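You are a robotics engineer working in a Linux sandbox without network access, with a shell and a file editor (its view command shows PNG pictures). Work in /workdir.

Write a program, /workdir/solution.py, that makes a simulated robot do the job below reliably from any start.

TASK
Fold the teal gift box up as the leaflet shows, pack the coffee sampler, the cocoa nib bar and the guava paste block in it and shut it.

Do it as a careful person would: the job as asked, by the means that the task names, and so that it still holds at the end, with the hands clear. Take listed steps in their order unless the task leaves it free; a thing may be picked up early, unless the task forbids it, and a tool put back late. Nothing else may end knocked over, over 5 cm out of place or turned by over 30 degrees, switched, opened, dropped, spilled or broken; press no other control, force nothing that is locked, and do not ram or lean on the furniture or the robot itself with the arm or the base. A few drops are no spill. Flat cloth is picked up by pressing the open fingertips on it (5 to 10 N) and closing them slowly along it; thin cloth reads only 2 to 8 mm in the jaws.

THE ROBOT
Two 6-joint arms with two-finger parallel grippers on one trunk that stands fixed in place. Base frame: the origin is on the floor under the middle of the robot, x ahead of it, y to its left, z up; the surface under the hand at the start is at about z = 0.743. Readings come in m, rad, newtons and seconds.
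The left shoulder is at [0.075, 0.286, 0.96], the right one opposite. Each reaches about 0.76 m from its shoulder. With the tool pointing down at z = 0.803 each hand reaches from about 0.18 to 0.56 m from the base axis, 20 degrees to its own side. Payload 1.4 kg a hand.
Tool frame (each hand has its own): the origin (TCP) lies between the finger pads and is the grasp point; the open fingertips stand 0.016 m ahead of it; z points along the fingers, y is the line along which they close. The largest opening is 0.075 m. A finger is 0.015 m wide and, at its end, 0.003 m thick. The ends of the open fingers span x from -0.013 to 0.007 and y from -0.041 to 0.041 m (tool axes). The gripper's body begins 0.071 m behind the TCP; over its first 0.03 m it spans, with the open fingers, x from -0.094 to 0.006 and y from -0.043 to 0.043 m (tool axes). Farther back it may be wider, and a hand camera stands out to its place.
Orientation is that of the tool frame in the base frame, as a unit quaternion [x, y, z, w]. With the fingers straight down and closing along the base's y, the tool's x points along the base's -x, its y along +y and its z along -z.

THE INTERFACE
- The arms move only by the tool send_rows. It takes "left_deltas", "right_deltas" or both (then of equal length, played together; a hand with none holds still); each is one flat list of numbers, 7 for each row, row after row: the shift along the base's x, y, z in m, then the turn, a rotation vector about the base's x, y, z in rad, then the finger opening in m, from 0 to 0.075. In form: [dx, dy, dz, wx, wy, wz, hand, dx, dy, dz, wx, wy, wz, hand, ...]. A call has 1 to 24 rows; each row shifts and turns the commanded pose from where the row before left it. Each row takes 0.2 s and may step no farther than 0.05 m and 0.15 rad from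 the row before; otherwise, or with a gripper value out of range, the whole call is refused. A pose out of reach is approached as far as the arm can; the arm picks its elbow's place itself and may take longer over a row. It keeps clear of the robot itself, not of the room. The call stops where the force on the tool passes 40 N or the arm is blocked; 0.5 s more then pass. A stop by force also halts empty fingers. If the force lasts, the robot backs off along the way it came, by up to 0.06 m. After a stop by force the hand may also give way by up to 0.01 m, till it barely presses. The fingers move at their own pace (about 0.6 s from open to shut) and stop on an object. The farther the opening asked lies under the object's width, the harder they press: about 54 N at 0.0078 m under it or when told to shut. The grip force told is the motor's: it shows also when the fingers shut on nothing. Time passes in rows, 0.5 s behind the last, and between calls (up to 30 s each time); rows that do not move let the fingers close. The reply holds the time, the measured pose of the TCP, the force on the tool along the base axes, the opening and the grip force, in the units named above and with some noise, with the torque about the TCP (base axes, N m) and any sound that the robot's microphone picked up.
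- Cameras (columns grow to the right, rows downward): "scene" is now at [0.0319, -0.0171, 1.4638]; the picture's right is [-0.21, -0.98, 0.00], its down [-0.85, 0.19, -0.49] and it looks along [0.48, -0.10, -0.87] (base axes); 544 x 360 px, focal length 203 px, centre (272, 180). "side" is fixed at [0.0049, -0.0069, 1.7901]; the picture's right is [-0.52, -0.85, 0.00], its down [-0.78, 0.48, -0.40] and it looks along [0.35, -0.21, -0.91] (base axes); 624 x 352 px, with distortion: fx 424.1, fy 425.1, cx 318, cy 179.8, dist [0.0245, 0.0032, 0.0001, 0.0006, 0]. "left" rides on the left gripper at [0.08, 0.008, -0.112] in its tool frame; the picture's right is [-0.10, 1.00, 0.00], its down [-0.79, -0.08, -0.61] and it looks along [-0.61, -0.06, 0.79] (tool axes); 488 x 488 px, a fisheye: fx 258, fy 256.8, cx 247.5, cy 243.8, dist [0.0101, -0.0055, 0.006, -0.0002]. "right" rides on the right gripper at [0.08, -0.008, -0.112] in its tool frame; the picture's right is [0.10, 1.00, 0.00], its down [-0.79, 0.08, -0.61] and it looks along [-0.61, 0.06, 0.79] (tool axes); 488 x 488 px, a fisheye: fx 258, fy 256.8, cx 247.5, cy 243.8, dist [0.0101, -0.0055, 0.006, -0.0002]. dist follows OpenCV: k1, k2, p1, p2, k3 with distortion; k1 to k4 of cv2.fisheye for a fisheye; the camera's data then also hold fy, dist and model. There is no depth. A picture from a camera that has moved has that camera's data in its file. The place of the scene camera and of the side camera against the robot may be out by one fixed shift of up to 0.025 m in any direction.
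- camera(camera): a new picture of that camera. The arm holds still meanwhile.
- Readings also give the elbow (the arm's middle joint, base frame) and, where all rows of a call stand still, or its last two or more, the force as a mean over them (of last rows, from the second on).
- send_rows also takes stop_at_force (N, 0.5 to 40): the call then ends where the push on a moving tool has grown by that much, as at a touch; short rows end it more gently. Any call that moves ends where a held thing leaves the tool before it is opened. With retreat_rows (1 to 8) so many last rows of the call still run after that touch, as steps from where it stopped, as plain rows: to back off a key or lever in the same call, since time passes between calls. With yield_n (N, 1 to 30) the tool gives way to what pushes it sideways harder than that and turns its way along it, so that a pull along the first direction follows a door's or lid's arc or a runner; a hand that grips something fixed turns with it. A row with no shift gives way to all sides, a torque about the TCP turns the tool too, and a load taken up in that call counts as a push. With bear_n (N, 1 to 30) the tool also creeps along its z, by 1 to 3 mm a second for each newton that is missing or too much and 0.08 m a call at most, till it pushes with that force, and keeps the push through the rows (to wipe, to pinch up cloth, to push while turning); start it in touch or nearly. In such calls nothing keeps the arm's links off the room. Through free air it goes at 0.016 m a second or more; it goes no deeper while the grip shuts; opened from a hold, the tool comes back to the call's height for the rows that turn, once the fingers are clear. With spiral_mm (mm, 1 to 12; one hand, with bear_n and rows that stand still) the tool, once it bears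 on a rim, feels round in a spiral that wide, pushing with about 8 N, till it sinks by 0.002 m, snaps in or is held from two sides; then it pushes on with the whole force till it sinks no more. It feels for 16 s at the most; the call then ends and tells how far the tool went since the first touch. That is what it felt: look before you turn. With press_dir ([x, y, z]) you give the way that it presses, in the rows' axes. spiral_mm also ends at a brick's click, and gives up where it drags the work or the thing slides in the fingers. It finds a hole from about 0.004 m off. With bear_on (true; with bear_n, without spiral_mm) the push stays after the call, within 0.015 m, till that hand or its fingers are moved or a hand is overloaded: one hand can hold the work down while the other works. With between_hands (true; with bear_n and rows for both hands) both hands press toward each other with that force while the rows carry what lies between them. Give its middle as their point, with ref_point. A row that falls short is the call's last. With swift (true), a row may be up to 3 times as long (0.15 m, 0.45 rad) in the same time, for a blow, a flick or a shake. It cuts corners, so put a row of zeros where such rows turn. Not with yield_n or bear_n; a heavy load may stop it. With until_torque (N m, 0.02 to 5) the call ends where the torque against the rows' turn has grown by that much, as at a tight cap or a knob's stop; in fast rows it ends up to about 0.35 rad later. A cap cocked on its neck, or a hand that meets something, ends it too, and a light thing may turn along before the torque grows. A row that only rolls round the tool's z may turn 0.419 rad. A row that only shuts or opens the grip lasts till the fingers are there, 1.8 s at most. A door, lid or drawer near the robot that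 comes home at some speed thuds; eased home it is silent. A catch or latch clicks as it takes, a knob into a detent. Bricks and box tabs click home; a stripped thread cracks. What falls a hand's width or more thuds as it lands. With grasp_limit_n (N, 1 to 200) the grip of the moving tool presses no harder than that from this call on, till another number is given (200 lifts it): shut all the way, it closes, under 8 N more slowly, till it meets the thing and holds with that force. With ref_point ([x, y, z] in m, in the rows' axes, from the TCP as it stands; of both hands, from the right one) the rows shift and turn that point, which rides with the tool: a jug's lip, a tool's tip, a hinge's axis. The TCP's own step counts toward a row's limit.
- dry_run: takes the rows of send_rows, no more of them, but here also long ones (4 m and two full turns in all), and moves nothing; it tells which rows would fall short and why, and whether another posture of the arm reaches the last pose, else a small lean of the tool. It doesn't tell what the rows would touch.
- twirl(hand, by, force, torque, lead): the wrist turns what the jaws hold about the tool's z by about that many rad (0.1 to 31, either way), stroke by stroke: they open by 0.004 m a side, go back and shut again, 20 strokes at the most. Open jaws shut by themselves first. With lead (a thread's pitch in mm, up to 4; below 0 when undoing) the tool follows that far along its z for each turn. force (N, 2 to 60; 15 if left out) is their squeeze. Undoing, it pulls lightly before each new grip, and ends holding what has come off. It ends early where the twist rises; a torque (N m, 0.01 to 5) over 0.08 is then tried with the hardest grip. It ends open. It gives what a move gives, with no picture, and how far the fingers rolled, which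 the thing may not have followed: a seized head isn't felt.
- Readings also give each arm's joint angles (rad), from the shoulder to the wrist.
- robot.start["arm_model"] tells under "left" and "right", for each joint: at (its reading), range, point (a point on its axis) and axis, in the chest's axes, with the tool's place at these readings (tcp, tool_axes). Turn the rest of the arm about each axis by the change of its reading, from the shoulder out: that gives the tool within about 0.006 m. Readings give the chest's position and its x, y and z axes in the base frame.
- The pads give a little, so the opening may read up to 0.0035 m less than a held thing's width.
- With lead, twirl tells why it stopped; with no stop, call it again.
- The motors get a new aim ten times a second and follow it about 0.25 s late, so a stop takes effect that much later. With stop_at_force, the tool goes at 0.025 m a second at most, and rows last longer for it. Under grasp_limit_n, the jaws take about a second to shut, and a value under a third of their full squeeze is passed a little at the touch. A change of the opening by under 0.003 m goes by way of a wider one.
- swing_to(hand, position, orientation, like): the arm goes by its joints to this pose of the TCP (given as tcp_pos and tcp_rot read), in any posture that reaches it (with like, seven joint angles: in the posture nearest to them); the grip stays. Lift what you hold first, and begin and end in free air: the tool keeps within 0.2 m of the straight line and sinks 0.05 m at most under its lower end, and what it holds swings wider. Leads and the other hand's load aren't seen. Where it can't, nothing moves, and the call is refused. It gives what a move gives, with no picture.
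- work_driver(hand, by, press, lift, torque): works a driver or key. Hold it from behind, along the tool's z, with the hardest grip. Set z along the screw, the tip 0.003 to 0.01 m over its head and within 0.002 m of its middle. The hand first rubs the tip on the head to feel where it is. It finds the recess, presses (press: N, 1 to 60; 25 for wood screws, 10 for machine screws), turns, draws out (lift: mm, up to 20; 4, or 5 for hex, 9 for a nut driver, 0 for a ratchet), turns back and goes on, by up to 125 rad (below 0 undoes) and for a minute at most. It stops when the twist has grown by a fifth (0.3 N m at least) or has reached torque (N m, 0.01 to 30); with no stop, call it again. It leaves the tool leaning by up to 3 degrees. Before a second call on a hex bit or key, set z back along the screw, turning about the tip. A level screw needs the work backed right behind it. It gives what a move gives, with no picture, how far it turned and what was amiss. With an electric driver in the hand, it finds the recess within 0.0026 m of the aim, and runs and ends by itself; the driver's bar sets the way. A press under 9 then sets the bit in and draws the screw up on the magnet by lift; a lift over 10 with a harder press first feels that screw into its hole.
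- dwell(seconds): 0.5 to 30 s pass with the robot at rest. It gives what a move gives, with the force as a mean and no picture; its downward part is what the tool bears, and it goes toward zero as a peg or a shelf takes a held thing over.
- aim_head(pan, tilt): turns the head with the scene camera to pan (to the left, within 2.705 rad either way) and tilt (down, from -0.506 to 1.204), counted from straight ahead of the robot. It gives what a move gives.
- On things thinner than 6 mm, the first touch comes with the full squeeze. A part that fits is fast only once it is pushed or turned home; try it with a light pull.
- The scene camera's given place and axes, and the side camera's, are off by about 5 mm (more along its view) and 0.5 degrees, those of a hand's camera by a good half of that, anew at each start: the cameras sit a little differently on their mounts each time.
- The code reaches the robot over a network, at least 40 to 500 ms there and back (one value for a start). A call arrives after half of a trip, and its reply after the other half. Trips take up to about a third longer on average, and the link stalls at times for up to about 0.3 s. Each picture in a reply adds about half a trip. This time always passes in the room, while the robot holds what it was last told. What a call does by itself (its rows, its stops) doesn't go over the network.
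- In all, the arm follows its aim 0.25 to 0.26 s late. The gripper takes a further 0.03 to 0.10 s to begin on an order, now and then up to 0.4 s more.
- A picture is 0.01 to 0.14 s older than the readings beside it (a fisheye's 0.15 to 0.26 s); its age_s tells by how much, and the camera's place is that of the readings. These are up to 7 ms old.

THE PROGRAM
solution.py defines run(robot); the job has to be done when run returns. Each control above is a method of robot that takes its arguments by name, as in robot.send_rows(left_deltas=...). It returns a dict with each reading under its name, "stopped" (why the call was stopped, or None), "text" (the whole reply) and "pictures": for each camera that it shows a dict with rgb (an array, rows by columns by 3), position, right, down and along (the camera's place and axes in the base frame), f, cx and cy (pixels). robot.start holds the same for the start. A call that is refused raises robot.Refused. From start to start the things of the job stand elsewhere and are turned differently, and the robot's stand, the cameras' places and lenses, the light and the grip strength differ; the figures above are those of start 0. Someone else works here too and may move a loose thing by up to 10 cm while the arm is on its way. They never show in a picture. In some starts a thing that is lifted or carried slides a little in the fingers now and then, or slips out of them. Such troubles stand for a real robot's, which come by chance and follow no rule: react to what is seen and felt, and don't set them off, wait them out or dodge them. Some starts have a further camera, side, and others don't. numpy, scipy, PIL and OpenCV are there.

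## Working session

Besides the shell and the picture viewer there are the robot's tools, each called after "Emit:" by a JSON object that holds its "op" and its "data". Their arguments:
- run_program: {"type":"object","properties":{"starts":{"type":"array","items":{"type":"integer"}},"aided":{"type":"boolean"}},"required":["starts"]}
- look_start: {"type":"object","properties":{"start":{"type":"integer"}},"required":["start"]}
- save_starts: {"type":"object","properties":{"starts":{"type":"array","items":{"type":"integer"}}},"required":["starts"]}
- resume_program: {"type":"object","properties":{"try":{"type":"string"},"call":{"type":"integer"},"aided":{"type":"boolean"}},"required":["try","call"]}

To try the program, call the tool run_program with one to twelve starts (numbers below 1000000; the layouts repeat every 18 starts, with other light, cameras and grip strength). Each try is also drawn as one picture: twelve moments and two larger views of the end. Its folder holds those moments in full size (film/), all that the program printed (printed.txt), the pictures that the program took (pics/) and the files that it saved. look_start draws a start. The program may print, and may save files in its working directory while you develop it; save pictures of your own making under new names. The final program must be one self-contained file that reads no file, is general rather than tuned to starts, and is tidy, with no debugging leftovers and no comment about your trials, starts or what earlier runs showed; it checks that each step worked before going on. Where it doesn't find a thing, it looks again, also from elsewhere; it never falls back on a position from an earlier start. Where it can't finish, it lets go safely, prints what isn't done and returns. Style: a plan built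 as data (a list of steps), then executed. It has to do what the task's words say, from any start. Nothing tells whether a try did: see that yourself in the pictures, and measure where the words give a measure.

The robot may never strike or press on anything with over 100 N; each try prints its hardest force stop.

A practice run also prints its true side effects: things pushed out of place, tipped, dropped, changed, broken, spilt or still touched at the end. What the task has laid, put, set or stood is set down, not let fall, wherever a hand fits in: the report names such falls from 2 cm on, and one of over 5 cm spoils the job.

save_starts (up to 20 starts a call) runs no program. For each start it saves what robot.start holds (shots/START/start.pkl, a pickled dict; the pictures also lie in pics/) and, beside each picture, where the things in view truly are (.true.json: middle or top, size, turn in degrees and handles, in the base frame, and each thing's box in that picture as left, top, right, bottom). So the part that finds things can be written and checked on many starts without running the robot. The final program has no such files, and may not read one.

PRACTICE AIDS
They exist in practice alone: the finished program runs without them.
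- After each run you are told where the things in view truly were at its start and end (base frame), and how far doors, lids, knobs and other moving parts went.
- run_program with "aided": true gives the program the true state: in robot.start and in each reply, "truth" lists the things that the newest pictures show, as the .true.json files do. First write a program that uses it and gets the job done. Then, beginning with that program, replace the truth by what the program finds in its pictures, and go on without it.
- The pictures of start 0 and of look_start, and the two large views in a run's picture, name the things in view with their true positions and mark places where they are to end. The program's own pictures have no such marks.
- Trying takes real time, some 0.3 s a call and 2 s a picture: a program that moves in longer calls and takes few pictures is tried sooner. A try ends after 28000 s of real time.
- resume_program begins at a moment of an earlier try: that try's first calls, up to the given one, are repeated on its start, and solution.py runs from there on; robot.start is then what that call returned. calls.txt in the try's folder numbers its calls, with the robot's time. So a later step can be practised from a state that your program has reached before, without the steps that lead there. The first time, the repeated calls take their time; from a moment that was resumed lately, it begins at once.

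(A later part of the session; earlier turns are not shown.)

```bash
cd /workdir; wc -l src/*; cat dev/mk.sh; cat src/d2_walls.py
```

```text
  332 src/a_core.py
  295 src/b_see.py
   88 src/bb_things.py
  173 src/c_job.py
  215 src/d1_goods.py
  425 src/d2_walls.py
  183 src/d3_lid.py
  122 src/e_plan.py
 1833 total
#!/bin/bash
# mk.sh LAST [RUNDIR-prefix STATE]...   (extra code in $X)
cd /workdir/dev; cat $(LC_ALL=C ls ../src/*.py) dbg.py $X > ../solution.py; echo "LAST = $1" >> ../solution.py; shift
[ -n "$2" ] && python3 - "$@" <<'P'
import base64,zlib,glob,pickle,sys,os
a=sys.argv[1:]; S={}
for r,s in zip(a[::2],a[1::2]):
    f=glob.glob(f'/workdir/runs/{r}*/state_{s}.pkl')[0]; b=open(f,'rb').read(); d=pickle.loads(b); print(os.path.basename(os.path.dirname(f)),'call',d['n'])
    S[d['reply']['time']]=base64.b64encode(zlib.compress(b))
open('../solution.py','a').write('\nSTATE=%r\n'%S)
P
python3 -m py_compile ../solution.py


# ---------------------------------------------------------------- moving the box

def next_stroke(job, place):
    """Where one more stroke takes the flat blank on its way to the first working place."""
    change = offset(place, berth(np.clip(job.leaflet - 325, 300, 350)))
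    goal = place + change / max(1, abs(change[2]) / 45, np.linalg.norm(change[:2]) / 130)
    goal[0] = min(goal[0], max(job.leaflet - 20 - (CARD.points @ rot_z(goal[2])[0, :2]).max(), 300))
    return goal


def drag(job, goal, press=10):
    """Both hands press on the card and slide it to a new place. They overdo the turn, as the card lags behind."""
    start = job.sight.place.copy()
    change = offset(start, goal)
    change[2] += np.clip(change[2] / 2, -3, 3)

    def spot(hand, t):
        return start[:2] + 1.1 * change[:2] * t + rot_z(change[2] * (t - 0.5))[:2, :2] @ [0, -SIDE[hand] * 100]

    def at(hand, t, Z, force=0, pull=0, floor=0):
        x, y = spot(hand, t)
        along = spot(hand, t + 0.01) - (x, y)
        way = job.way(hand, 0, 0, Z, nod=np.interp(x, [210, 300, 450, 600], [-30, 0, 0, 30]), lean=8, place=(x, y, -90), floor=floor)
        return way._replace(push=np.r_[along / (np.linalg.norm(along) + 1e-9) * force * pull, -force])

    job.arms.swing({h: at(h, 0, 110) for h in HANDS})
    job.both(at, (0, 12), step=45)
    job.both(at, (0, -1, 0, 0, -9), (0, 3, press), step=10)
    job.both(at, *[(t, 3, press, 0.35) for t in np.linspace(0, 1, 5)], step=12)
    job.arms.settle(*HANDS, within=4)
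    job.both(at, (1, 3, press))
    job.sight.place[:] = start + change
    job.arms.forget()
    job.both(at, (1, 6), (1, 20), (1, 110))


def on_front_wall(job, hand, grip=0, out=0, press=0, angle=None, place=None):
    a = angle or min(job.sight.folds['front'], 91)
    way = job.way(hand, 42, -61.5 - 38 * cos(a), 1.5 + 38 * sin(a), lean=36, roll=90, nod=90 - a, grip=grip, place=place)
    return drawn_back(way, out)._replace(push=np.array([0, 0, -press]))


def take_front_wall(job, hand):
    at = partial(on_front_wall, job, hand)
    job.arms.swing({hand: at(45, 120)})
    job.go(hand, at(45, 50))
    job.arms.settle(hand, within=2)
    job.go(hand, at(45), step=15)
    job.arms.settle(hand)
    job.go(hand, *[at()] * 4, grasp_limit_n=200)
    rep(job, 'front wall', hand)  #D
    if not 0.8 < job.arms.opening(hand) < 7:
        raise Trouble('the hand missed the front wall')


def carry_by_front(job, goal):
    """One hand takes the front wall and slides the box to a new place."""
    hand = max(HANDS, key=lambda h: job.arms.margin(h, on_front_wall(job, h), on_front_wall(job, h, out=100)))
    at = partial(on_front_wall, job, hand)
    take_front_wall(job, hand)
    job.go(hand, at(0, 2), at(0, 2, place=goal), at(place=goal), step=10)
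    job.sight.place[:] = goal
    job.arms.settle(hand, within=3)
    job.go(hand, *[at(40)] * 3, at(40, 100), step=15)


def carry_by_sides(job, goal):
    """Both hands take the box between their fingertips and slide it to a new place."""
    def at(hand, X, Z, force=0, place=None):
        return job.way(hand, X, -5, Z, lean=38, roll=90, gap=60, push=(-force, 0, 0), place=place)

    job.arms.swing({h: at(h, 170, 120) for h in HANDS})
    job.both(at, (125, 28))
    job.arms.settle(*HANDS, within=3)
    job.both(at, (102, 28), (102, 28, 6), (102, 28, 6, goal), step=10)
    job.sight.place[:] = goal
    job.both(at, (102, 28), (130, 32), (170, 120), step=15)


# ---------------------------------------------------------------- the first creases

def pinch(job, hand, X, Y, axis, sign, most, length, now, hold=9, meanwhile=None, **how):
    """Raises a flap that lies low: one fingertip pins the card behind the crease, the other takes the flap's edge.

    The hand then tilts about the first fingertip, by up to most degrees of lean or nod (axis).
    """
    span, press, level = 7 + length * cos(now), np.interp(now, [4, 18], [20, 12]), -3.2

    def at(Z, press=0, tilt=level, gap=75, grip=None, out=0):
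        return job.way(hand, X + out, Y, Z, gap=gap, grip=grip, push=(0, 0, -press), floor=-9, **{axis: sign * tilt}, **how)

    rise = next((n for n in range(int(most), 0, -2) if job.arms.margin(hand, at(3, 0, n, span)) > 0.1), 0)
    job.go(hand, at(90), at(25))
    job.go(hand, at(9), step=10)
    job.arms.settle(hand)
    job.go(hand, at(-1), at(-1), at(3, press), step=10)
    rep(job, 'land', hand, how['finger'])  #D
    grip = span - 15
    job.go(hand, *[at(3, press, level, span, grip)] * 4, grasp_limit_n=15)
    gap = job.arms.opening(hand)
    rep(job, f'shut {span:.0f}', hand, how['finger'])  #D
    job.go(hand, at(3, press, 8, gap, grip), at(3, 10, rise, gap - 3, grip), step=10 if now > 8 else 30)
    rep(job, f'risen {rise}', hand, how['finger'])  #D
    if now > 22 and sign < 0:
        gap, grip = grip - 8, grip - 12
        job.go(hand, *[at(3, 10, rise, gap, grip)] * 2)
    if meanwhile:
        meanwhile(now + rise - 8)
        low, out = rise, [at(10, 0, rise, out=25), at(28, 0, rise, out=65), at(80, 0, rise * 0.6, out=90)]
    else:
        job.arms.wait(hold)
        low = max(rise - 0.4 * (now + rise) - 2, 0)
        out = [drawn_back(at(28, 0, low), 30), at(110, 0, low * 0.4)]
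    job.go(hand, at(3, 10, low, gap, grip), step=10)
    job.go(hand, at(3, 10, low, (gap + 75) / 2), *[at(3, 10, low)] * 2, at(4, 0, low), *out, grasp_limit_n=200)
    job.arms.forget()
    return 0.6 * (now + rise - 8)


def start_side_flap(job, hand):
    """Bends the end of a side flap up a little, so that a finger gets under it later."""
    job.hover([OTHER[hand]])
    name = f'{hand} inner'
    job.sight.expect({name: pinch(job, hand, 160, 0, 'lean', -1, 42, 63, max(job.sight.folds[name], 0), hold=1, finger=-1)})


def start_back(job):
    now = max(job.sight.folds['back'], 0)
    job.hover(['left'])
    job.sight.expect({'back': pinch(job, 'right', 118, 53.5, 'nod', 1, min(56, 78 - now), 62, now, roll=90, finger=-1)})


def start_front(job):
    now = max(job.sight.folds['front'], 0)
    job.hover(['right'])
    job.sight.expect({'front': pinch(job, 'left', 62, -54.5, 'nod', -1, 44, 64, now, roll=90, finger=1)})


# ---------------------------------------------------------------- the front and back walls

def front_wall(job, top=149):
    """Grips the front wall and folds it far over, so that it springs back to upright."""
    hand, near = 'left', berth(332)

    def at(a, grip=0, r=35, out=0, press=0, place=None):
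        return job.way(hand, 55 + max(r - 60, 0) * 0.3, -61.5 - r * cos(a) - out * sin(a), 1.5 + r * sin(a) - out * cos(a),
                       lean=42, roll=90, nod=90 - a, grip=grip, push=(0, 0, -press), place=place)

    now = job.sight.folds['front']
    first = min(now + 30, 88)
    out = np.interp(now, [58, 80], [12, 0])
    job.hover(['right'])
    job.go(hand, at(90, 75, 120, 25), at(first, 75, 85, out), at(first, 75, 42, out), step=20)
    job.arms.settle(hand)
    job.go(hand, at(first, 50, 42, out), at(first, 25, 40, out / 2), *[at(first, 0, 36)] * 2, grasp_limit_n=200)
    rep(job, 'grip', hand)  #D
    job.go(hand, at(90, r=46), at(90, r=46, place=near), step=15)
    job.sight.place[:] = near
    job.arms.settle(hand)
    job.go(hand, *[at(90, r=32)] * 2, step=5)
    r = np.clip(job.tip(hand)[2] - 1, 30, 46)
    job.arms.forget()
    job.go(hand, *[at(a, r=r, press=(a - 90) / 8) for a in (105, 120, 135, top)])
    rep(job, 'over', hand)  #D
    job.sight.expect({'front': 86})
    job.arms.wait(10)
    job.go(hand, *[at(a, r=r) for a in (135, 120, 105, 88)])
    job.go(hand, *[at(88, 45, r)] * 3, at(88, 45, 110))


def back_wall(job, top=148):
    """Both hands grip the back wall by its ears and fold it far over."""
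    far, now = berth(410), job.sight.folds['back']

    def at(hand, a, grip=0, out=0, press=0, up=0, place=None):
        r = 43 + up + max(out - 50, 0) * 0.5
        return job.way(hand, 133 + out, 61.5 + r * cos(a), 1.5 + r * sin(a) + np.interp(a, [70, 90], [0, 1]),
                       lean=52, roll=90, nod=a - 90, grip=grip, push=(0, 0, -press), place=place)

    def take(a):
        a = np.clip(a, 60, 88)
        job.go('left', at('left', a, 75, 45), at('left', a, 75), step=15)
        job.go('left', *[at('left', a)] * 2, grasp_limit_n=200)
        rep(job, f'take {a:.0f}', 'left')  #D

    job.go('left', job.way('left', 220, -20, 150, lean=40, roll=90, gap=75), at('left', 80, 75, 100))
    if now < 55:
        pinch(job, 'right', 118, 53.5, 'nod', 1, min(52, 90 - now), 62, now, meanwhile=take, roll=90, finger=-1)
    else:
        take(now + 10)
    job.arms.move({'left': [at('left', 88)],
                   'right': [job.way('right', 230, 20, 110, lean=30, roll=90, gap=75), at('right', 88, 75, 100)]})
    job.go('right', at('right', 88, 75), step=15)
    job.go('right', *[at('right', 88)] * 2, grasp_limit_n=200)
    job.go('left', *[at('left', 88, 25)] * 3, *[at('left', 88)] * 4)
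    rep(job, 'both', 'right')  #D
    job.both(at, (88, 0, 0, 0, 3), (88, 0, 0, 0, 3, far), step=15)
    job.sight.place[:] = far
    job.both(at, *[(a, 0, 0, (a - 88) / 30) for a in (105, 120, 135, top)])
    rep(job, 'over', 'right')  #D
    job.sight.expect({'back': 80})
    job.arms.wait(10)
    job.both(at, (130,), (115,), (100,), (86,))
    job.both(at, *[(86, 50)] * 3, (86, 50, 70))


# ---------------------------------------------------------------- the ears

ENDS = {'back': 1, 'front': -1}

# The strokes that fold an ear: the ear's angles along each, and the hand's tilts at them.
# The first stroke on a back ear brings it forward, so that the hand stays clear of the wing above it.
EAR_STROKES = {
    'back': [([-18, 25, 72], dict(lean=[52, 55, 56], nod=[8, 8, 14], roll=[0, 0, 0])),
             ([15, 55, 100, 115, 130, 152], dict(lean=[46, 47, 46, 40, 30, 30], nod=[28, 24, 22, 30, 30, 30], roll=[80] * 6))],
    'front': [([-20, 25, 55, 80, 100, 115, 130, 150], dict(
        lean=[34, 35, 46, 48, 48, 48, 46, 42], nod=[20, 28, 22, 12, 3, 0, 0, -5], roll=[80, 80, 80, 80, 80, 75, 62, 60]))]}


def fold_ear(job, hand, wall):
    """A fingertip pushes an ear far in, so that it springs back to a right angle."""
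    name, end = f'{hand} {wall} ear', ENDS[wall]

    def at(a, force=1, r=44, high=None, off=6):
        high = high or np.interp(a, [0, 75, 140], [21, 28, 16])
        return job.behind(hand, name, (95 + r, end * (61.5 + high)), {name: a}, force * max(a, 0) / 45, off, **ramp(a, angles, **tilts))

    for angles, tilts in EAR_STROKES[wall]:
        first, top = angles[0], angles[-1]
        job.arms.swing({hand: at(first, 0, 100, 95, 9)})
        job.go(hand, at(first, 0, 75, 28, 9), at(first, 0, 44, 22, 9), step=20)
        job.go(hand, *map(at, np.linspace(first + 20, top, 9)), step=10)
        job.arms.settle(hand, within=4, most=8)
        rep(job, f'{wall} top', hand)  #D
        job.sight.expect({name: 0.61 * top})
        job.arms.wait(10 if top > 90 else 2)
        job.arms.trim[hand] *= 0.3
        rest = 0.5 * top
        job.go(hand, *[at(a, (a - rest) / (top - rest), high=20) for a in np.linspace(top - 10, rest, 4)], step=12)
        job.go(hand, drawn_back(at(rest, 0, 50, 25, 15), 90))


def back_ear(job, hand):
    """Folds a back ear in while the other hand holds the base down."""
    other = OTHER[hand]

    def pin(Z, press=0, floor=3):
        return job.way(other, 45 + max(Z, 0) * 0.3, -max(Z, 0) * sin(10), Z, lean=32, roll=90, nod=10, floor=floor,
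                       push=(0, 0, -press))

    job.hover([hand])
    job.go(other, pin(110), pin(20))
    job.go(other, *[pin(-9, 0, -1)] * 2, pin(0, 14), step=10)
    fold_ear(job, hand, 'back')
    job.go(other, pin(0), pin(30), pin(110))


def front_ear(job, hand):
    """Folds a front ear in while the other hand holds the wall, leaning out so that the ear clears the floor."""
    other = OTHER[hand]
    hold = partial(on_front_wall, job, other)
    job.hover([hand])
    take_front_wall(job, other)
    job.sight.expect({'front': 83})
    job.go(other, hold(press=3), step=8)
    fold_ear(job, hand, 'front')
    job.sight.expect({'front': 87})
    job.go(other, hold(), *[hold(40)] * 3, hold(40, 100), step=15)


# ---------------------------------------------------------------- the side walls

def on_side_flap(job, hand, X, Z, lean, nod, gap=0, inward=0, down=0):
    return job.way(hand, X, -12, Z, lean=lean, nod=nod, gap=gap, finger=-1, push=(-inward, 0, -down), floor=5)


def behind_side_flap(job, hand, a, force=2, r=None):
    r = r or 86 - a / 15
    return on_side_flap(job, hand, 98 + r * cos(a), 2 + r * sin(a), min(54, 70 - a / 2), 12 + a / 8, 0, force * sin(a), -force * cos(a))


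def raise_side(job, hand):
    """Slides under a side flap and creases it, so that it stays half up and guides the ears in."""
    other = OTHER[hand]
    at, arc, hold = (partial(way, job, h) for way, h in ((on_side_flap, hand), (behind_side_flap, hand), (on_front_wall, other)))
    job.hover([hand])
    take_front_wall(job, other)
    job.go(other, hold(press=12, angle=82), step=8)
    job.arms.swing({hand: at(260, 90, 56, 12)})
    job.go(hand, at(255, 22, 56, 12))
    job.go(hand, at(248, 8, 56, 12), step=10)
    job.arms.settle(hand, within=2)
    job.go(hand, at(205, 8, 56, 12), at(184, 10, 56, 12, 0, 1), step=10)
    job.arms.forget()
    job.go(hand, *map(arc, range(16, 89, 18)), step=10)
    rep(job, 'raised', hand, 1)  #D
    job.sight.expect({f'{hand} outer': 50, 'front': 84})
    job.arms.wait(7)
    job.go(hand, arc(70, 1), arc(52, 0), arc(38, 0), arc(32, 0, 150), step=15)
    job.go(other, hold(), *[hold(40)] * 3, hold(40, 100), step=15)


def on_back_ear(job, hand, grip=0, press=0, up=0, angle=None):
    a = angle or job.sight.folds['back']
    nod = 40 - (90 - a) * 0.5
    return job.way(hand, 94 + grip / 12, 61.5 + 26 * cos(a) - 38 * sin(a) - up * sin(nod) * 0.6,
                   1.5 + 26 * sin(a) + 38 * cos(a) + up, nod=nod, grip=grip, push=(0, 0, -press))


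def square_walls(job, hand):
    """Sets the front and back walls upright, and goes on holding the back one by its ear in this hand.

    The front wall is pushed to its stop and taken back a little, so that the side flap passes inside it.
    """
    other = OTHER[hand]
    ear, front = partial(on_back_ear, job, hand), partial(on_front_wall, job, other)
    job.hover([hand])
    take_front_wall(job, other)
    job.go(other, front(press=6), step=8)
    job.arms.swing({hand: ear(44, 0, 110)})
    job.go(hand, ear(44, 0, 50))
    job.arms.settle(hand)
    job.go(hand, ear(44), step=15)
    job.arms.settle(hand)
    job.go(hand, *[ear()] * 4, ear(0, 3), grasp_limit_n=200)
    rep(job, 'ear', hand)  #D
    if job.arms.opening(hand) < 0.8:
        raise Trouble('the hand missed the back ear')
    job.go(hand, ear(0, 3, angle=82), ear(0, 8, angle=95), step=8)
    job.arms.settle(hand, within=4, most=10)
    job.go(other, front(press=6, angle=96), step=8)
    rep(job, 'square', hand); snap(job, 'scene', 'square'); rep(job, 'square', other)  #D
    job.sight.expect({'front': 87, 'back': 86})
    job.arms.wait(3)
    X, Y, Z = job.tip(other)
    clear = job.way(other, X, Y - 4.3, Z, lean=36, roll=90, nod=3)
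    job.go(other, clear, clear, step=8)
    job.arms.settle(other, within=1, most=8)
    rep(job, 'back off', other); walls(job, other)  #D
    clear = clear._replace(grip=40)
    job.go(other, clear, clear, clear, drawn_back(clear, 100), step=15)


def roll_over(job, hand):
    """The fingers stand a side flap upright; then one keeps it so while the other rolls it over.

    That one pushes near the creases, so that the first of them gives way before the second.
    """
    at, arc = partial(on_side_flap, job, hand), partial(behind_side_flap, job, hand)

    def cradle(a):
        return job.way(hand, 100 + 52 * cos(a), -12, 2 + 52 * sin(a), finger=1, push=(-2 * sin(a), 0, 2 * cos(a)),
                       **ramp(a, [25, 88], lean=[56, 22], nod=[15, 25], gap=[75, 48]))

    job.hover([hand])
    if job.sight.folds[f'{hand} top'] + job.sight.folds[f'{hand} inner'] > 58:
        job.arms.swing({hand: drawn_back(cradle(25), 100)})
        job.go(hand, *map(cradle, (25, 40, 56, 72, 88)), step=10)
    else:
        job.arms.swing({hand: arc(32, 0, 170)})
        job.go(hand, arc(25, 0, 90))
        job.go(hand, arc(40, 0), arc(56, 1), arc(72), arc(88), step=10)
        rep(job, 'raised', hand, 1)  #D
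        job.arms.trim[hand][2] += np.clip(84 - job.tip(hand)[2], 0, 10)
        job.go(hand, arc(88), *[at(96, 84, 22, 23, 54, 2)] * 3, at(76, 83, 33, 23, 54, 2), step=8)
    rep(job, 'spread', hand, 1); walls(job, hand)  #D
    job.go(hand, at(70, 73, 27, 25, 44, 2, 3), at(67, 60, 20, 25, 39, 1, 3.5), step=8)
    rep(job, 'half', hand, 1); walls(job, hand)  #D
    job.sight.expect({f'{hand} outer': 55, f'{hand} top': 45, f'{hand} inner': 60})
    job.go(hand, at(68, 45, 10, 25, 35, 0, 3.5), at(69, 26, 0, 25, 35, 0, 2), step=8)
    job.arms.wait(3)
    rep(job, 'rolled', hand, 1); walls(job, hand)  #D


def press_home(job, hand):
    """Squeezes a rolled wall and presses it down with the palm till its tabs click."""
    def at(Z, grip, press=0):
        return job.way(hand, 94.5, 29, Z, nod=47, grip=grip, push=(0, 0, -press))._replace(point=PALM)

    def astride(gap, Y=29, nod=47):
        return job.way(hand, 100 + (gap - 10) / 6, Y, 26, nod=nod, gap=gap, finger=1)

    heard = job.arms.heard
    job.go(hand, astride(32, 10, 35), step=8)
    for more in (0, 2, 4):
        job.go(hand, astride(26), step=8)
        job.go(hand, astride(18), *[at(26, 0)] * 7, grasp_limit_n=200)
        tab(job, 'squeezed', hand)  #D
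        if not 4.5 < job.arms.opening(hand) < 15:
            raise Trouble(f'the {hand} side flap did not roll over')
        with suppress(Blocked):
            for press, squeeze in ((10, 18), (18, 18), (21, 12), (24, 7), (25, 4)):
                job.go(hand, *[at(13, 0, press + more)] * 3, step=8, grasp_limit_n=squeeze)
                tab(job, f'palm{press}', hand)  #D
            job.go(hand, *[at(13, 26, 22 + more)] * 3, *[at(13, 26, 27 + more)] * 3, grasp_limit_n=200)
            tab(job, 'open', hand)  #D
        job.go(hand, *[at(20, 26, 3)] * 3, grasp_limit_n=200)
        tab(job, 'eased', hand)  #D
        if job.arms.heard > heard:
            break


def side_wall(job, hand):
    """Rolls one side wall over the ears while the other hand holds the box."""
    other = OTHER[hand]
    if job.clicked:
        job.hover([hand])
        take_front_wall(job, other)
        job.go(other, on_front_wall(job, other, press=12, angle=91), step=8)
    else:
        square_walls(job, other)
    heard = job.arms.heard
    try:
        roll_over(job, hand)
        press_home(job, hand)
    finally:
        if job.arms.heard > heard:
            job.clicked.add(hand)
    job.arms.forget()
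    for h in (hand, other):
        way = drawn_back(job.arms.way[h], 0)._replace(grip=40 if hand in job.clicked or h == other else 75)
        job.go(h, way, way, way, drawn_back(way, 90), step=15)
    job.sight.expect({'front': 88, 'back': 84})
```

```bash
cd /workdir; cat src/d3_lid.py src/e_plan.py
```

```text
# ---------------------------------------------------------------- the lid

def flip(job, hands, roll):
    """Turns hands about their fingers, well clear of the lid."""
    job.hover(hands, 240, 0, 200, lean=50, nod=10, roll=roll)


def fold_tuck(job, top=127):
    """The left hand holds the lid and braces it while a fingertip of the right bends the tuck over."""
    def lid(out, grip, press=0):
        way = job.behind('left', 'lid', (58, 206), {}, off=0, lean=68, roll=-90, nod=job.sight.folds['back'] - 90, grip=grip)
        return drawn_back(way, out)._replace(push=np.array([0, 0, -press]))

    def at(a, force=0, off=5):
        how = ramp(a, [0, 30, 60, 90], lean=[60, 48, 36, 30], nod=[-6, 2, 8, 15], roll=[94, 96, 96, 90])
        return job.behind('right', 'tuck', (20, 290), {'tuck': a}, force, off, **how)

    def bend(*steps):
        ways = [at(a, force) for a, force in steps]
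        braces = [hold._replace(push=hold.push - w.push, point=hold.R.T @ (w.p + w.R @ w.point - hold.p)) for w in ways]
        job.arms.move({'right': ways, 'left': braces}, step=10)

    hold = lid(0, 0, 3)
    flip(job, ['left'], -65)
    job.go('left', lid(120, 75), lid(90, 75))
    job.arms.settle('left')
    job.go('left', lid(0, 75), step=15)
    job.arms.settle('left')
    job.go('left', *[lid(0, 0)] * 5, hold, grasp_limit_n=200)
    rep(job, 'lid', 'left')  #D
    if not 0.8 < job.arms.opening('left') < 8:
        raise Trouble('the hand missed the lid')
    job.go('right', job.way('right', 190, 40, 230, lean=55, roll=90), job.way('right', 125, 95, 230, lean=60, nod=-3, roll=92),
           at(-15, 0, 14))
    for a in np.linspace(0, top, 9)[1:]:
        bend(*[(b, 0.05 * (b + 18)) for b in (a - top / 16, a)])
        job.arms.correct(*HANDS, most=20)
    job.arms.settle(*HANDS, within=2, most=20)
    rep(job, 'top', 'right')  #D
    job.sight.expect({'tuck': 74})
    job.arms.wait(10)
    for h in HANDS:
        job.arms.trim[h] *= 0.3
    bend((top - 20, top * 0.025), (top * 0.7, top * 0.008), (top * 0.55, 0), (top * 0.42, 0))
    job.go('left', hold)
    job.go('right', job.way('right', 200, 30, 240, lean=50, roll=90), step=20)
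    job.go('left', *[lid(0, 40)] * 3, lid(110, 40))
    flip(job, ['left'], -65)
    flip(job, ['left'], 60)


def start_wings(job, top=86):
    """Grips both wings and turns them as far as the wrists go."""
    def at(hand, a, grip, r=28):
        return job.behind(hand, f'{hand} wing', (87.2 + r, 170 + (r - 28) * 0.35), {f'{hand} wing': a}, off=0,
                          lean=np.interp(a, [0, 85], [61, 71]), roll=90, yaw=-a, grip=grip)

    flip(job, HANDS, 90)
    job.both(at, (0, 60, 100), (0, 60, 70))
    job.arms.settle(*HANDS, within=3)
    job.both(at, (0, 60), step=15)
    job.both(at, *[(0, 0)] * 5, grasp_limit_n=200)
    job.both(at, *[(a, 0) for a in np.linspace(0, top, 6)], step=15)
    rep(job, 'top', 'right')  #D
    rest = 0.56 * top
    job.sight.expect({f'{h} wing': rest for h in HANDS})
    job.arms.wait(5)
    job.both(at, (top * 0.8, 0), (rest, 0), *[(rest, 30)] * 3, (rest, 30, 80), step=15)
    flip(job, HANDS, 90)


def fold_wing(job, hand, top=156):
    """Pushes a wing in and squeezes it against the lid, so that it springs back to a right angle.

    The other hand holds the box by its front wall.
    """
    name, other = f'{hand} wing', OTHER[hand]
    top = VARIANT(job, 146, 156)  #D
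    inward = frame(job.sight.place)[1][:, 0] * -SIDE[hand]
    hold = partial(on_front_wall, job, other)

    def at(a, force=0, gap=None, r=35, out=-2, off=4):
        across = r * sin(a) - off * cos(a) + 1.5
        way = job.behind(hand, name, (87.2 + r, 192), {name: a}, 0, off, lean=64, roll=-90, finger=1, gap=gap or across)
        return way._replace(push=inward * force, p=way.p - inward * out)

    now = job.sight.folds[name]
    job.hover([hand])
    take_front_wall(job, other)
    job.go(other, hold(press=14), step=8)
    flip(job, [hand], -65)
    job.go(hand, at(now, 0, 60, 35, 70), at(now, 0, 60, 35, 22))
    job.arms.settle(hand, within=2)
    job.go(hand, at(now, 0, 60), step=10)
    for a in np.linspace(now, 112, 2 + int(abs(112 - now) / 17))[1:]:
        job.go(hand, at(a, 0.08 * (a - now * 0.7), **ramp(a, [50, 82, 98, 112], gap=[60, 60, 56, 50], r=[36, 39, 37, 35])), step=10)
        job.arms.correct(hand)
        rep(job, f'wing{a:.0f}', hand, 1)  #D
    job.go(hand, *[at(116, 5)] * 2, at(128, 6))
    job.arms.correct(hand)
    job.go(hand, at(135, 6), at(top - 8, 6), *[at(top, 5, off=1.5)] * 3, step=10, grasp_limit_n=200)
    job.arms.settle(hand, within=3)
    rep(job, 'top', hand, 1)  #D
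    job.sight.expect({name: 0.59 * top})
    job.arms.wait(10)
    job.arms.trim[hand] *= 0.3
    job.go(hand, at(135), at(115, 0, 48), at(95, 0, 58), at(85, 0, 58), at(85, 0, 58, 35, 80), step=15)
    job.go(other, hold(), *[hold(40)] * 3, hold(40, 100), step=15)
    flip(job, [hand], -65)
    flip(job, [hand], 60)


def lid_tilt(job):
    """How far the lid leans forward from upright."""
    return job.sight.folds['lid'] + job.sight.folds['back'] - 90


def on_lid(job, panel, spot, tilt, tuck=0):
    """The Y and Z of a spot on the outer face of the lid or the tuck."""
    R, t = folded({**job.sight.folds, 'lid': tilt + 90 - job.sight.folds['back'], 'tuck': tuck})[panel]
    return (R @ [0, spot, -1.5] + t)[1:]


def lower_lid(job, hand, top=121):
    """Pinches the tuck towards the lid and lowers the lid till the tuck is inside. The box slides along at first."""
    def nip(tilt, tuck, press=0, wider=0, up=0, r=34):
        nod = np.clip(tilt - 90 + tuck / 2, -20, 42)
        Y, Z = on_lid(job, 'tuck', 246.1 + r, tilt, tuck) + rot_z(nod)[:2, :2] @ [-wider / 2, up + 4]
        span = (r * sin(tuck) - 1.5 * cos(tuck) + 1.5) / cos(tilt - nod)
        return job.way(hand, 0, Y, Z, lean=42, roll=90, nod=nod, finger=-1, gap=span + wider, push=(0, 0, -press))

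    now, first = job.sight.folds['tuck'], np.clip(lid_tilt(job), -3, 58)
    firm = np.interp(first, [10, 40], [1, 0.1])
    job.go(hand, job.way(hand, 170, 25, 225, lean=42, roll=90, grip=60), nip(first, now, 0, 20, 24))
    job.arms.settle(hand)
    job.go(hand, nip(first, now, 0, 20, 2), nip(first, 95, 3 * firm, 8), nip(first, 106, 5 * firm, 2), nip(first, top - 6, 6 * firm), step=8)
    job.arms.correct(hand)
    job.go(hand, *[nip(first, top, 6 * firm)] * 4, step=8)
    rep(job, 'nipped', hand, -1)  #D
    for tilt in [tilt for tilt in (15, 30, 45, 58, 68, 73) if tilt > first]:
        job.arms.correct(hand, most=20)
        job.go(hand, nip(tilt, top, 4), step=8)
        rep(job, f'lid{tilt:.0f} {job.arms.miss(hand, job.arms.way[hand]).round()}', hand, -1)  #D
    job.arms.settle(hand, within=4, most=25)
    rep(job, f'low {job.arms.trim[hand].round()}', hand, -1)  #D
    job.sight.expect({'lid': 156 - job.sight.folds['back'], 'tuck': top + 8})
    job.sight.place[0] -= 25 * firm


def shut(job):
    """The right hand brings the tuck in; the left takes the lid over and presses it home."""
    def at(tilt, press=0, up=0, lean=42):
        Y, Z = on_lid(job, 'lid', 218, tilt)
        return job.way('left', 44 + max(up - 20, 0), Y, Z + 4 + up, lean=lean, roll=90, push=(0, 0, -press))

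    nipping = lid_tilt(job) < 64
    if nipping:
        job.hover(['left'], 165, -10, 170, lean=25, roll=80)
        lower_lid(job, 'right')
        job.glance('left')
    now = np.clip(lid_tilt(job), 55, 85)
    job.sight.expect({'lid': 90, 'tuck': 91, 'back': 90})
    job.go('left', at(now, 0, 60), at(now, 0, 20))
    job.arms.settle('left', within=3)
    job.go('left', at(now), at(max(now, 70), 4), *[at(max(now, 74), 7)] * 2, step=8)
    rep(job, 'landed', 'left')  #D
    if nipping:
        loose = drawn_back(job.arms.way['right'], 0)._replace(grip=62)
        job.arms.trim['right'] *= 0.5
        job.arms.move({'right': [loose] * 3, 'left': [at(77, 8)]})
        rep(job, 'loose', 'left')  #D
        job.go('right', drawn_back(loose, 75), job.way('right', 190, -60, 170, lean=35, roll=90, nod=15, gap=62), step=15)
        rep(job, 'gone', 'left')  #D
    job.go('left', at(84, 10, 0, 30), at(90, 12, 0, 20), at(90, 16, 0, 20), step=8)
    rep(job, 'pressed', 'left')  #D
    job.arms.wait(10)
    job.go('left', at(90, 0, 4, 20), at(90, 0, 70, 20), step=15)


def is_shut(job):
    return lid_tilt(job) > 84 and job.sight.folds['tuck'] > 75


# ---------------------------------------------------------------- the plan

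HIGH_POSES = [((130, -20, 150), dict(lean=10)), ((110, 40, 110), dict(lean=25, roll=70))]
LOW_POSES = [((110, -40, 130), dict(lean=5)), ((170, 0, 50), dict(lean=-10)), ((90, -60, 60), dict(lean=20, roll=90)),
             ((120, 90, 60), dict(lean=35, nod=15))]


def get_bearings(job):
    """Finds the blank, the leaflet and the goods, and learns the arms' errors."""
    job.hover(HANDS, 290, 0, 200, roll=0, place=berth(300))
    job.find_blank()
    job.calibrate(HIGH_POSES + LOW_POSES[1:], berth(np.clip(job.sight.place[0], 320, 400)))
    gauge(job)  #D
    job.survey(list(GOODS))
    job.robot.aim_head(pan=0, tilt=1.05)
    job.leaflet = np.median([find_leaflet(view) for view in job.table_views[2::3] + [job.find_blank()]])
    log('leaflet', job.leaflet, [find_leaflet(view) for view in job.table_views])  #D


def slide_blank(job):
    drag(job, next_stroke(job, job.sight.place))


def blank_in_place(job):
    return (np.abs(offset(job.sight.place, next_stroke(job, job.sight.place))) < [12, 20, 5]).all()


def take_measure(job):
    job.calibrate(LOW_POSES, berth(max(job.sight.place[0], 330)))
    gauge(job)  #D
    job.measured = True


def folds_over(angle, *names):
    return lambda job: all(job.sight.folds[name] > angle for name in names)


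# A step: what it is for, its action, the test of its result, how often it may be tried, the creases that it
# changes (None: the box needs no new look) and where the box has to stand for it.
Step = namedtuple('Step', 'aim act done tries creases stand', defaults=(3, None, None))

# Where the box has to stand: its distance from the robot, and by how much its x, y and turn may be off.
FOR_FRONT, FOR_BACK = (372, (14, 25, 7)), (328, (32, 25, 7))
FOR_SIDES, FOR_PACKING = (415, (18, 25, 7)), (385, (55, 35, 12))
FOR_LID, FOR_WINGS, FOR_SHUTTING = (347, (14, 15, 5)), (347, (16, 20, 7)), (378, (14, 15, 5))
WINGS = ('left wing', 'right wing')

PLAN = [
    Step('find the things on the table', get_bearings, lambda job: job.leaflet and len(job.goods) == len(GOODS)),
    *[Step(f'lay the {name} ready', partial(set_aside, name=name), partial(lies_ready, name=name), 4) for name in GOODS],
    Step('slide the blank in front of the robot', slide_blank, blank_in_place, 30, []),
    Step('measure the blank', take_measure, lambda job: job.measured),
    *[Step(f'start the {hand} side flap', partial(start_side_flap, hand=hand), folds_over(11, f'{hand} inner'), 8,
           [f'{hand} inner']) for hand in ('left', 'right')],
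    Step('start the back wall', start_back, folds_over(20, 'back'), 12, ['back']),
    Step('start the front wall', start_front, folds_over(42, 'front'), 12, ['front'], FOR_FRONT),
    Step('fold the front wall up', front_wall, folds_over(76, 'front'), 3, ['front'], FOR_FRONT),
    Step('fold the back wall up', back_wall, folds_over(68, 'back'), 3, ['back', 'lid'], FOR_BACK),
    *[Step(f'fold the {hand} {wall} ear in', partial(fold, hand=hand), folds_over(70, f'{hand} {wall} ear'), 4,
           [f'{hand} {wall} ear', wall], FOR_SIDES) for wall, fold in (('back', back_ear), ('front', front_ear)) for hand in HANDS],
    *[Step(f'crease the {hand} side flap', partial(raise_side, hand=hand), folds_over(38, f'{hand} outer'), 4,
           [f'{hand} {part}' for part in ('outer', 'inner', 'front ear', 'back ear')], FOR_SIDES) for hand in HANDS],
    *[Step(f'roll the {hand} side wall over the ears', partial(side_wall, hand=hand), lambda job, hand=hand: hand in job.clicked, 3,
           [f'{hand} {part}' for part in ('outer', 'top', 'inner')] + ['front', 'back'], FOR_SIDES) for hand in ('right', 'left')],
    *[Step(f'pack the {name}', partial(pack, name=name), lambda job, name=name: name in job.packed, 4, [],
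           FOR_PACKING) for name in GOODS],
    Step('fold the tuck', fold_tuck, folds_over(62, 'tuck'), 3, ['tuck'], FOR_LID),
    Step('start the wings', start_wings, folds_over(35, *WINGS), 3, WINGS, FOR_LID),
    *[Step(f'fold the {hand} wing in', partial(fold_wing, hand=hand), folds_over(80, f'{hand} wing'), 4, [f'{hand} wing'],
           FOR_WINGS) for hand in HANDS],
    Step('shut the lid', shut, is_shut, 4, ['lid', 'tuck'], FOR_SHUTTING)]


def attempt(job, action, creases):
    """Runs an action, gets out of any trouble and looks at the box again."""
    before, spread = job.sight.shape.copy(), 3
    try:
        action(job)
    except (Trouble, job.robot.Refused) as trouble:
        print(f'  trouble: {trouble}')
        in_trouble(job, trouble)  #D
        job.let_go()
        spread = 12
    if creases is not None:
        job.look(before, creases, spread)


def bring_box(job, distance, leeway):
    """Moves the box until it stands square at this distance."""
    goal = berth(distance)
    for _ in range(3):
        if (np.abs(offset(job.sight.place, goal)) < leeway).all():
            break
        log('-- bring', goal)  #D
        means = carry_by_sides if lid_tilt(job) > 22 else carry_by_front if job.sight.folds['front'] > 70 else drag
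        attempt(job, partial(means, goal=goal), [])


def perform(job, step):
    for _ in range(step.tries):
        if step.done(job):
            break
        announce(job, step)  #D
        if step.stand:
            bring_box(job, *step.stand)
        attempt(job, step.act, step.creases)
    if not step.done(job):
        raise Trouble(f'it did not work in {step.tries} tries')


def run(robot):
    job = Job(robot)
    for index, step in enumerate(PLAN):
        try:
            perform(job, step)
        except Trouble as trouble:
            job.let_go()
            print(f'Stopped at "{step.aim}": {trouble}. Not done:', '; '.join(later.aim for later in PLAN[index:]))
            return
    print('The box is folded, packed and shut.')
```

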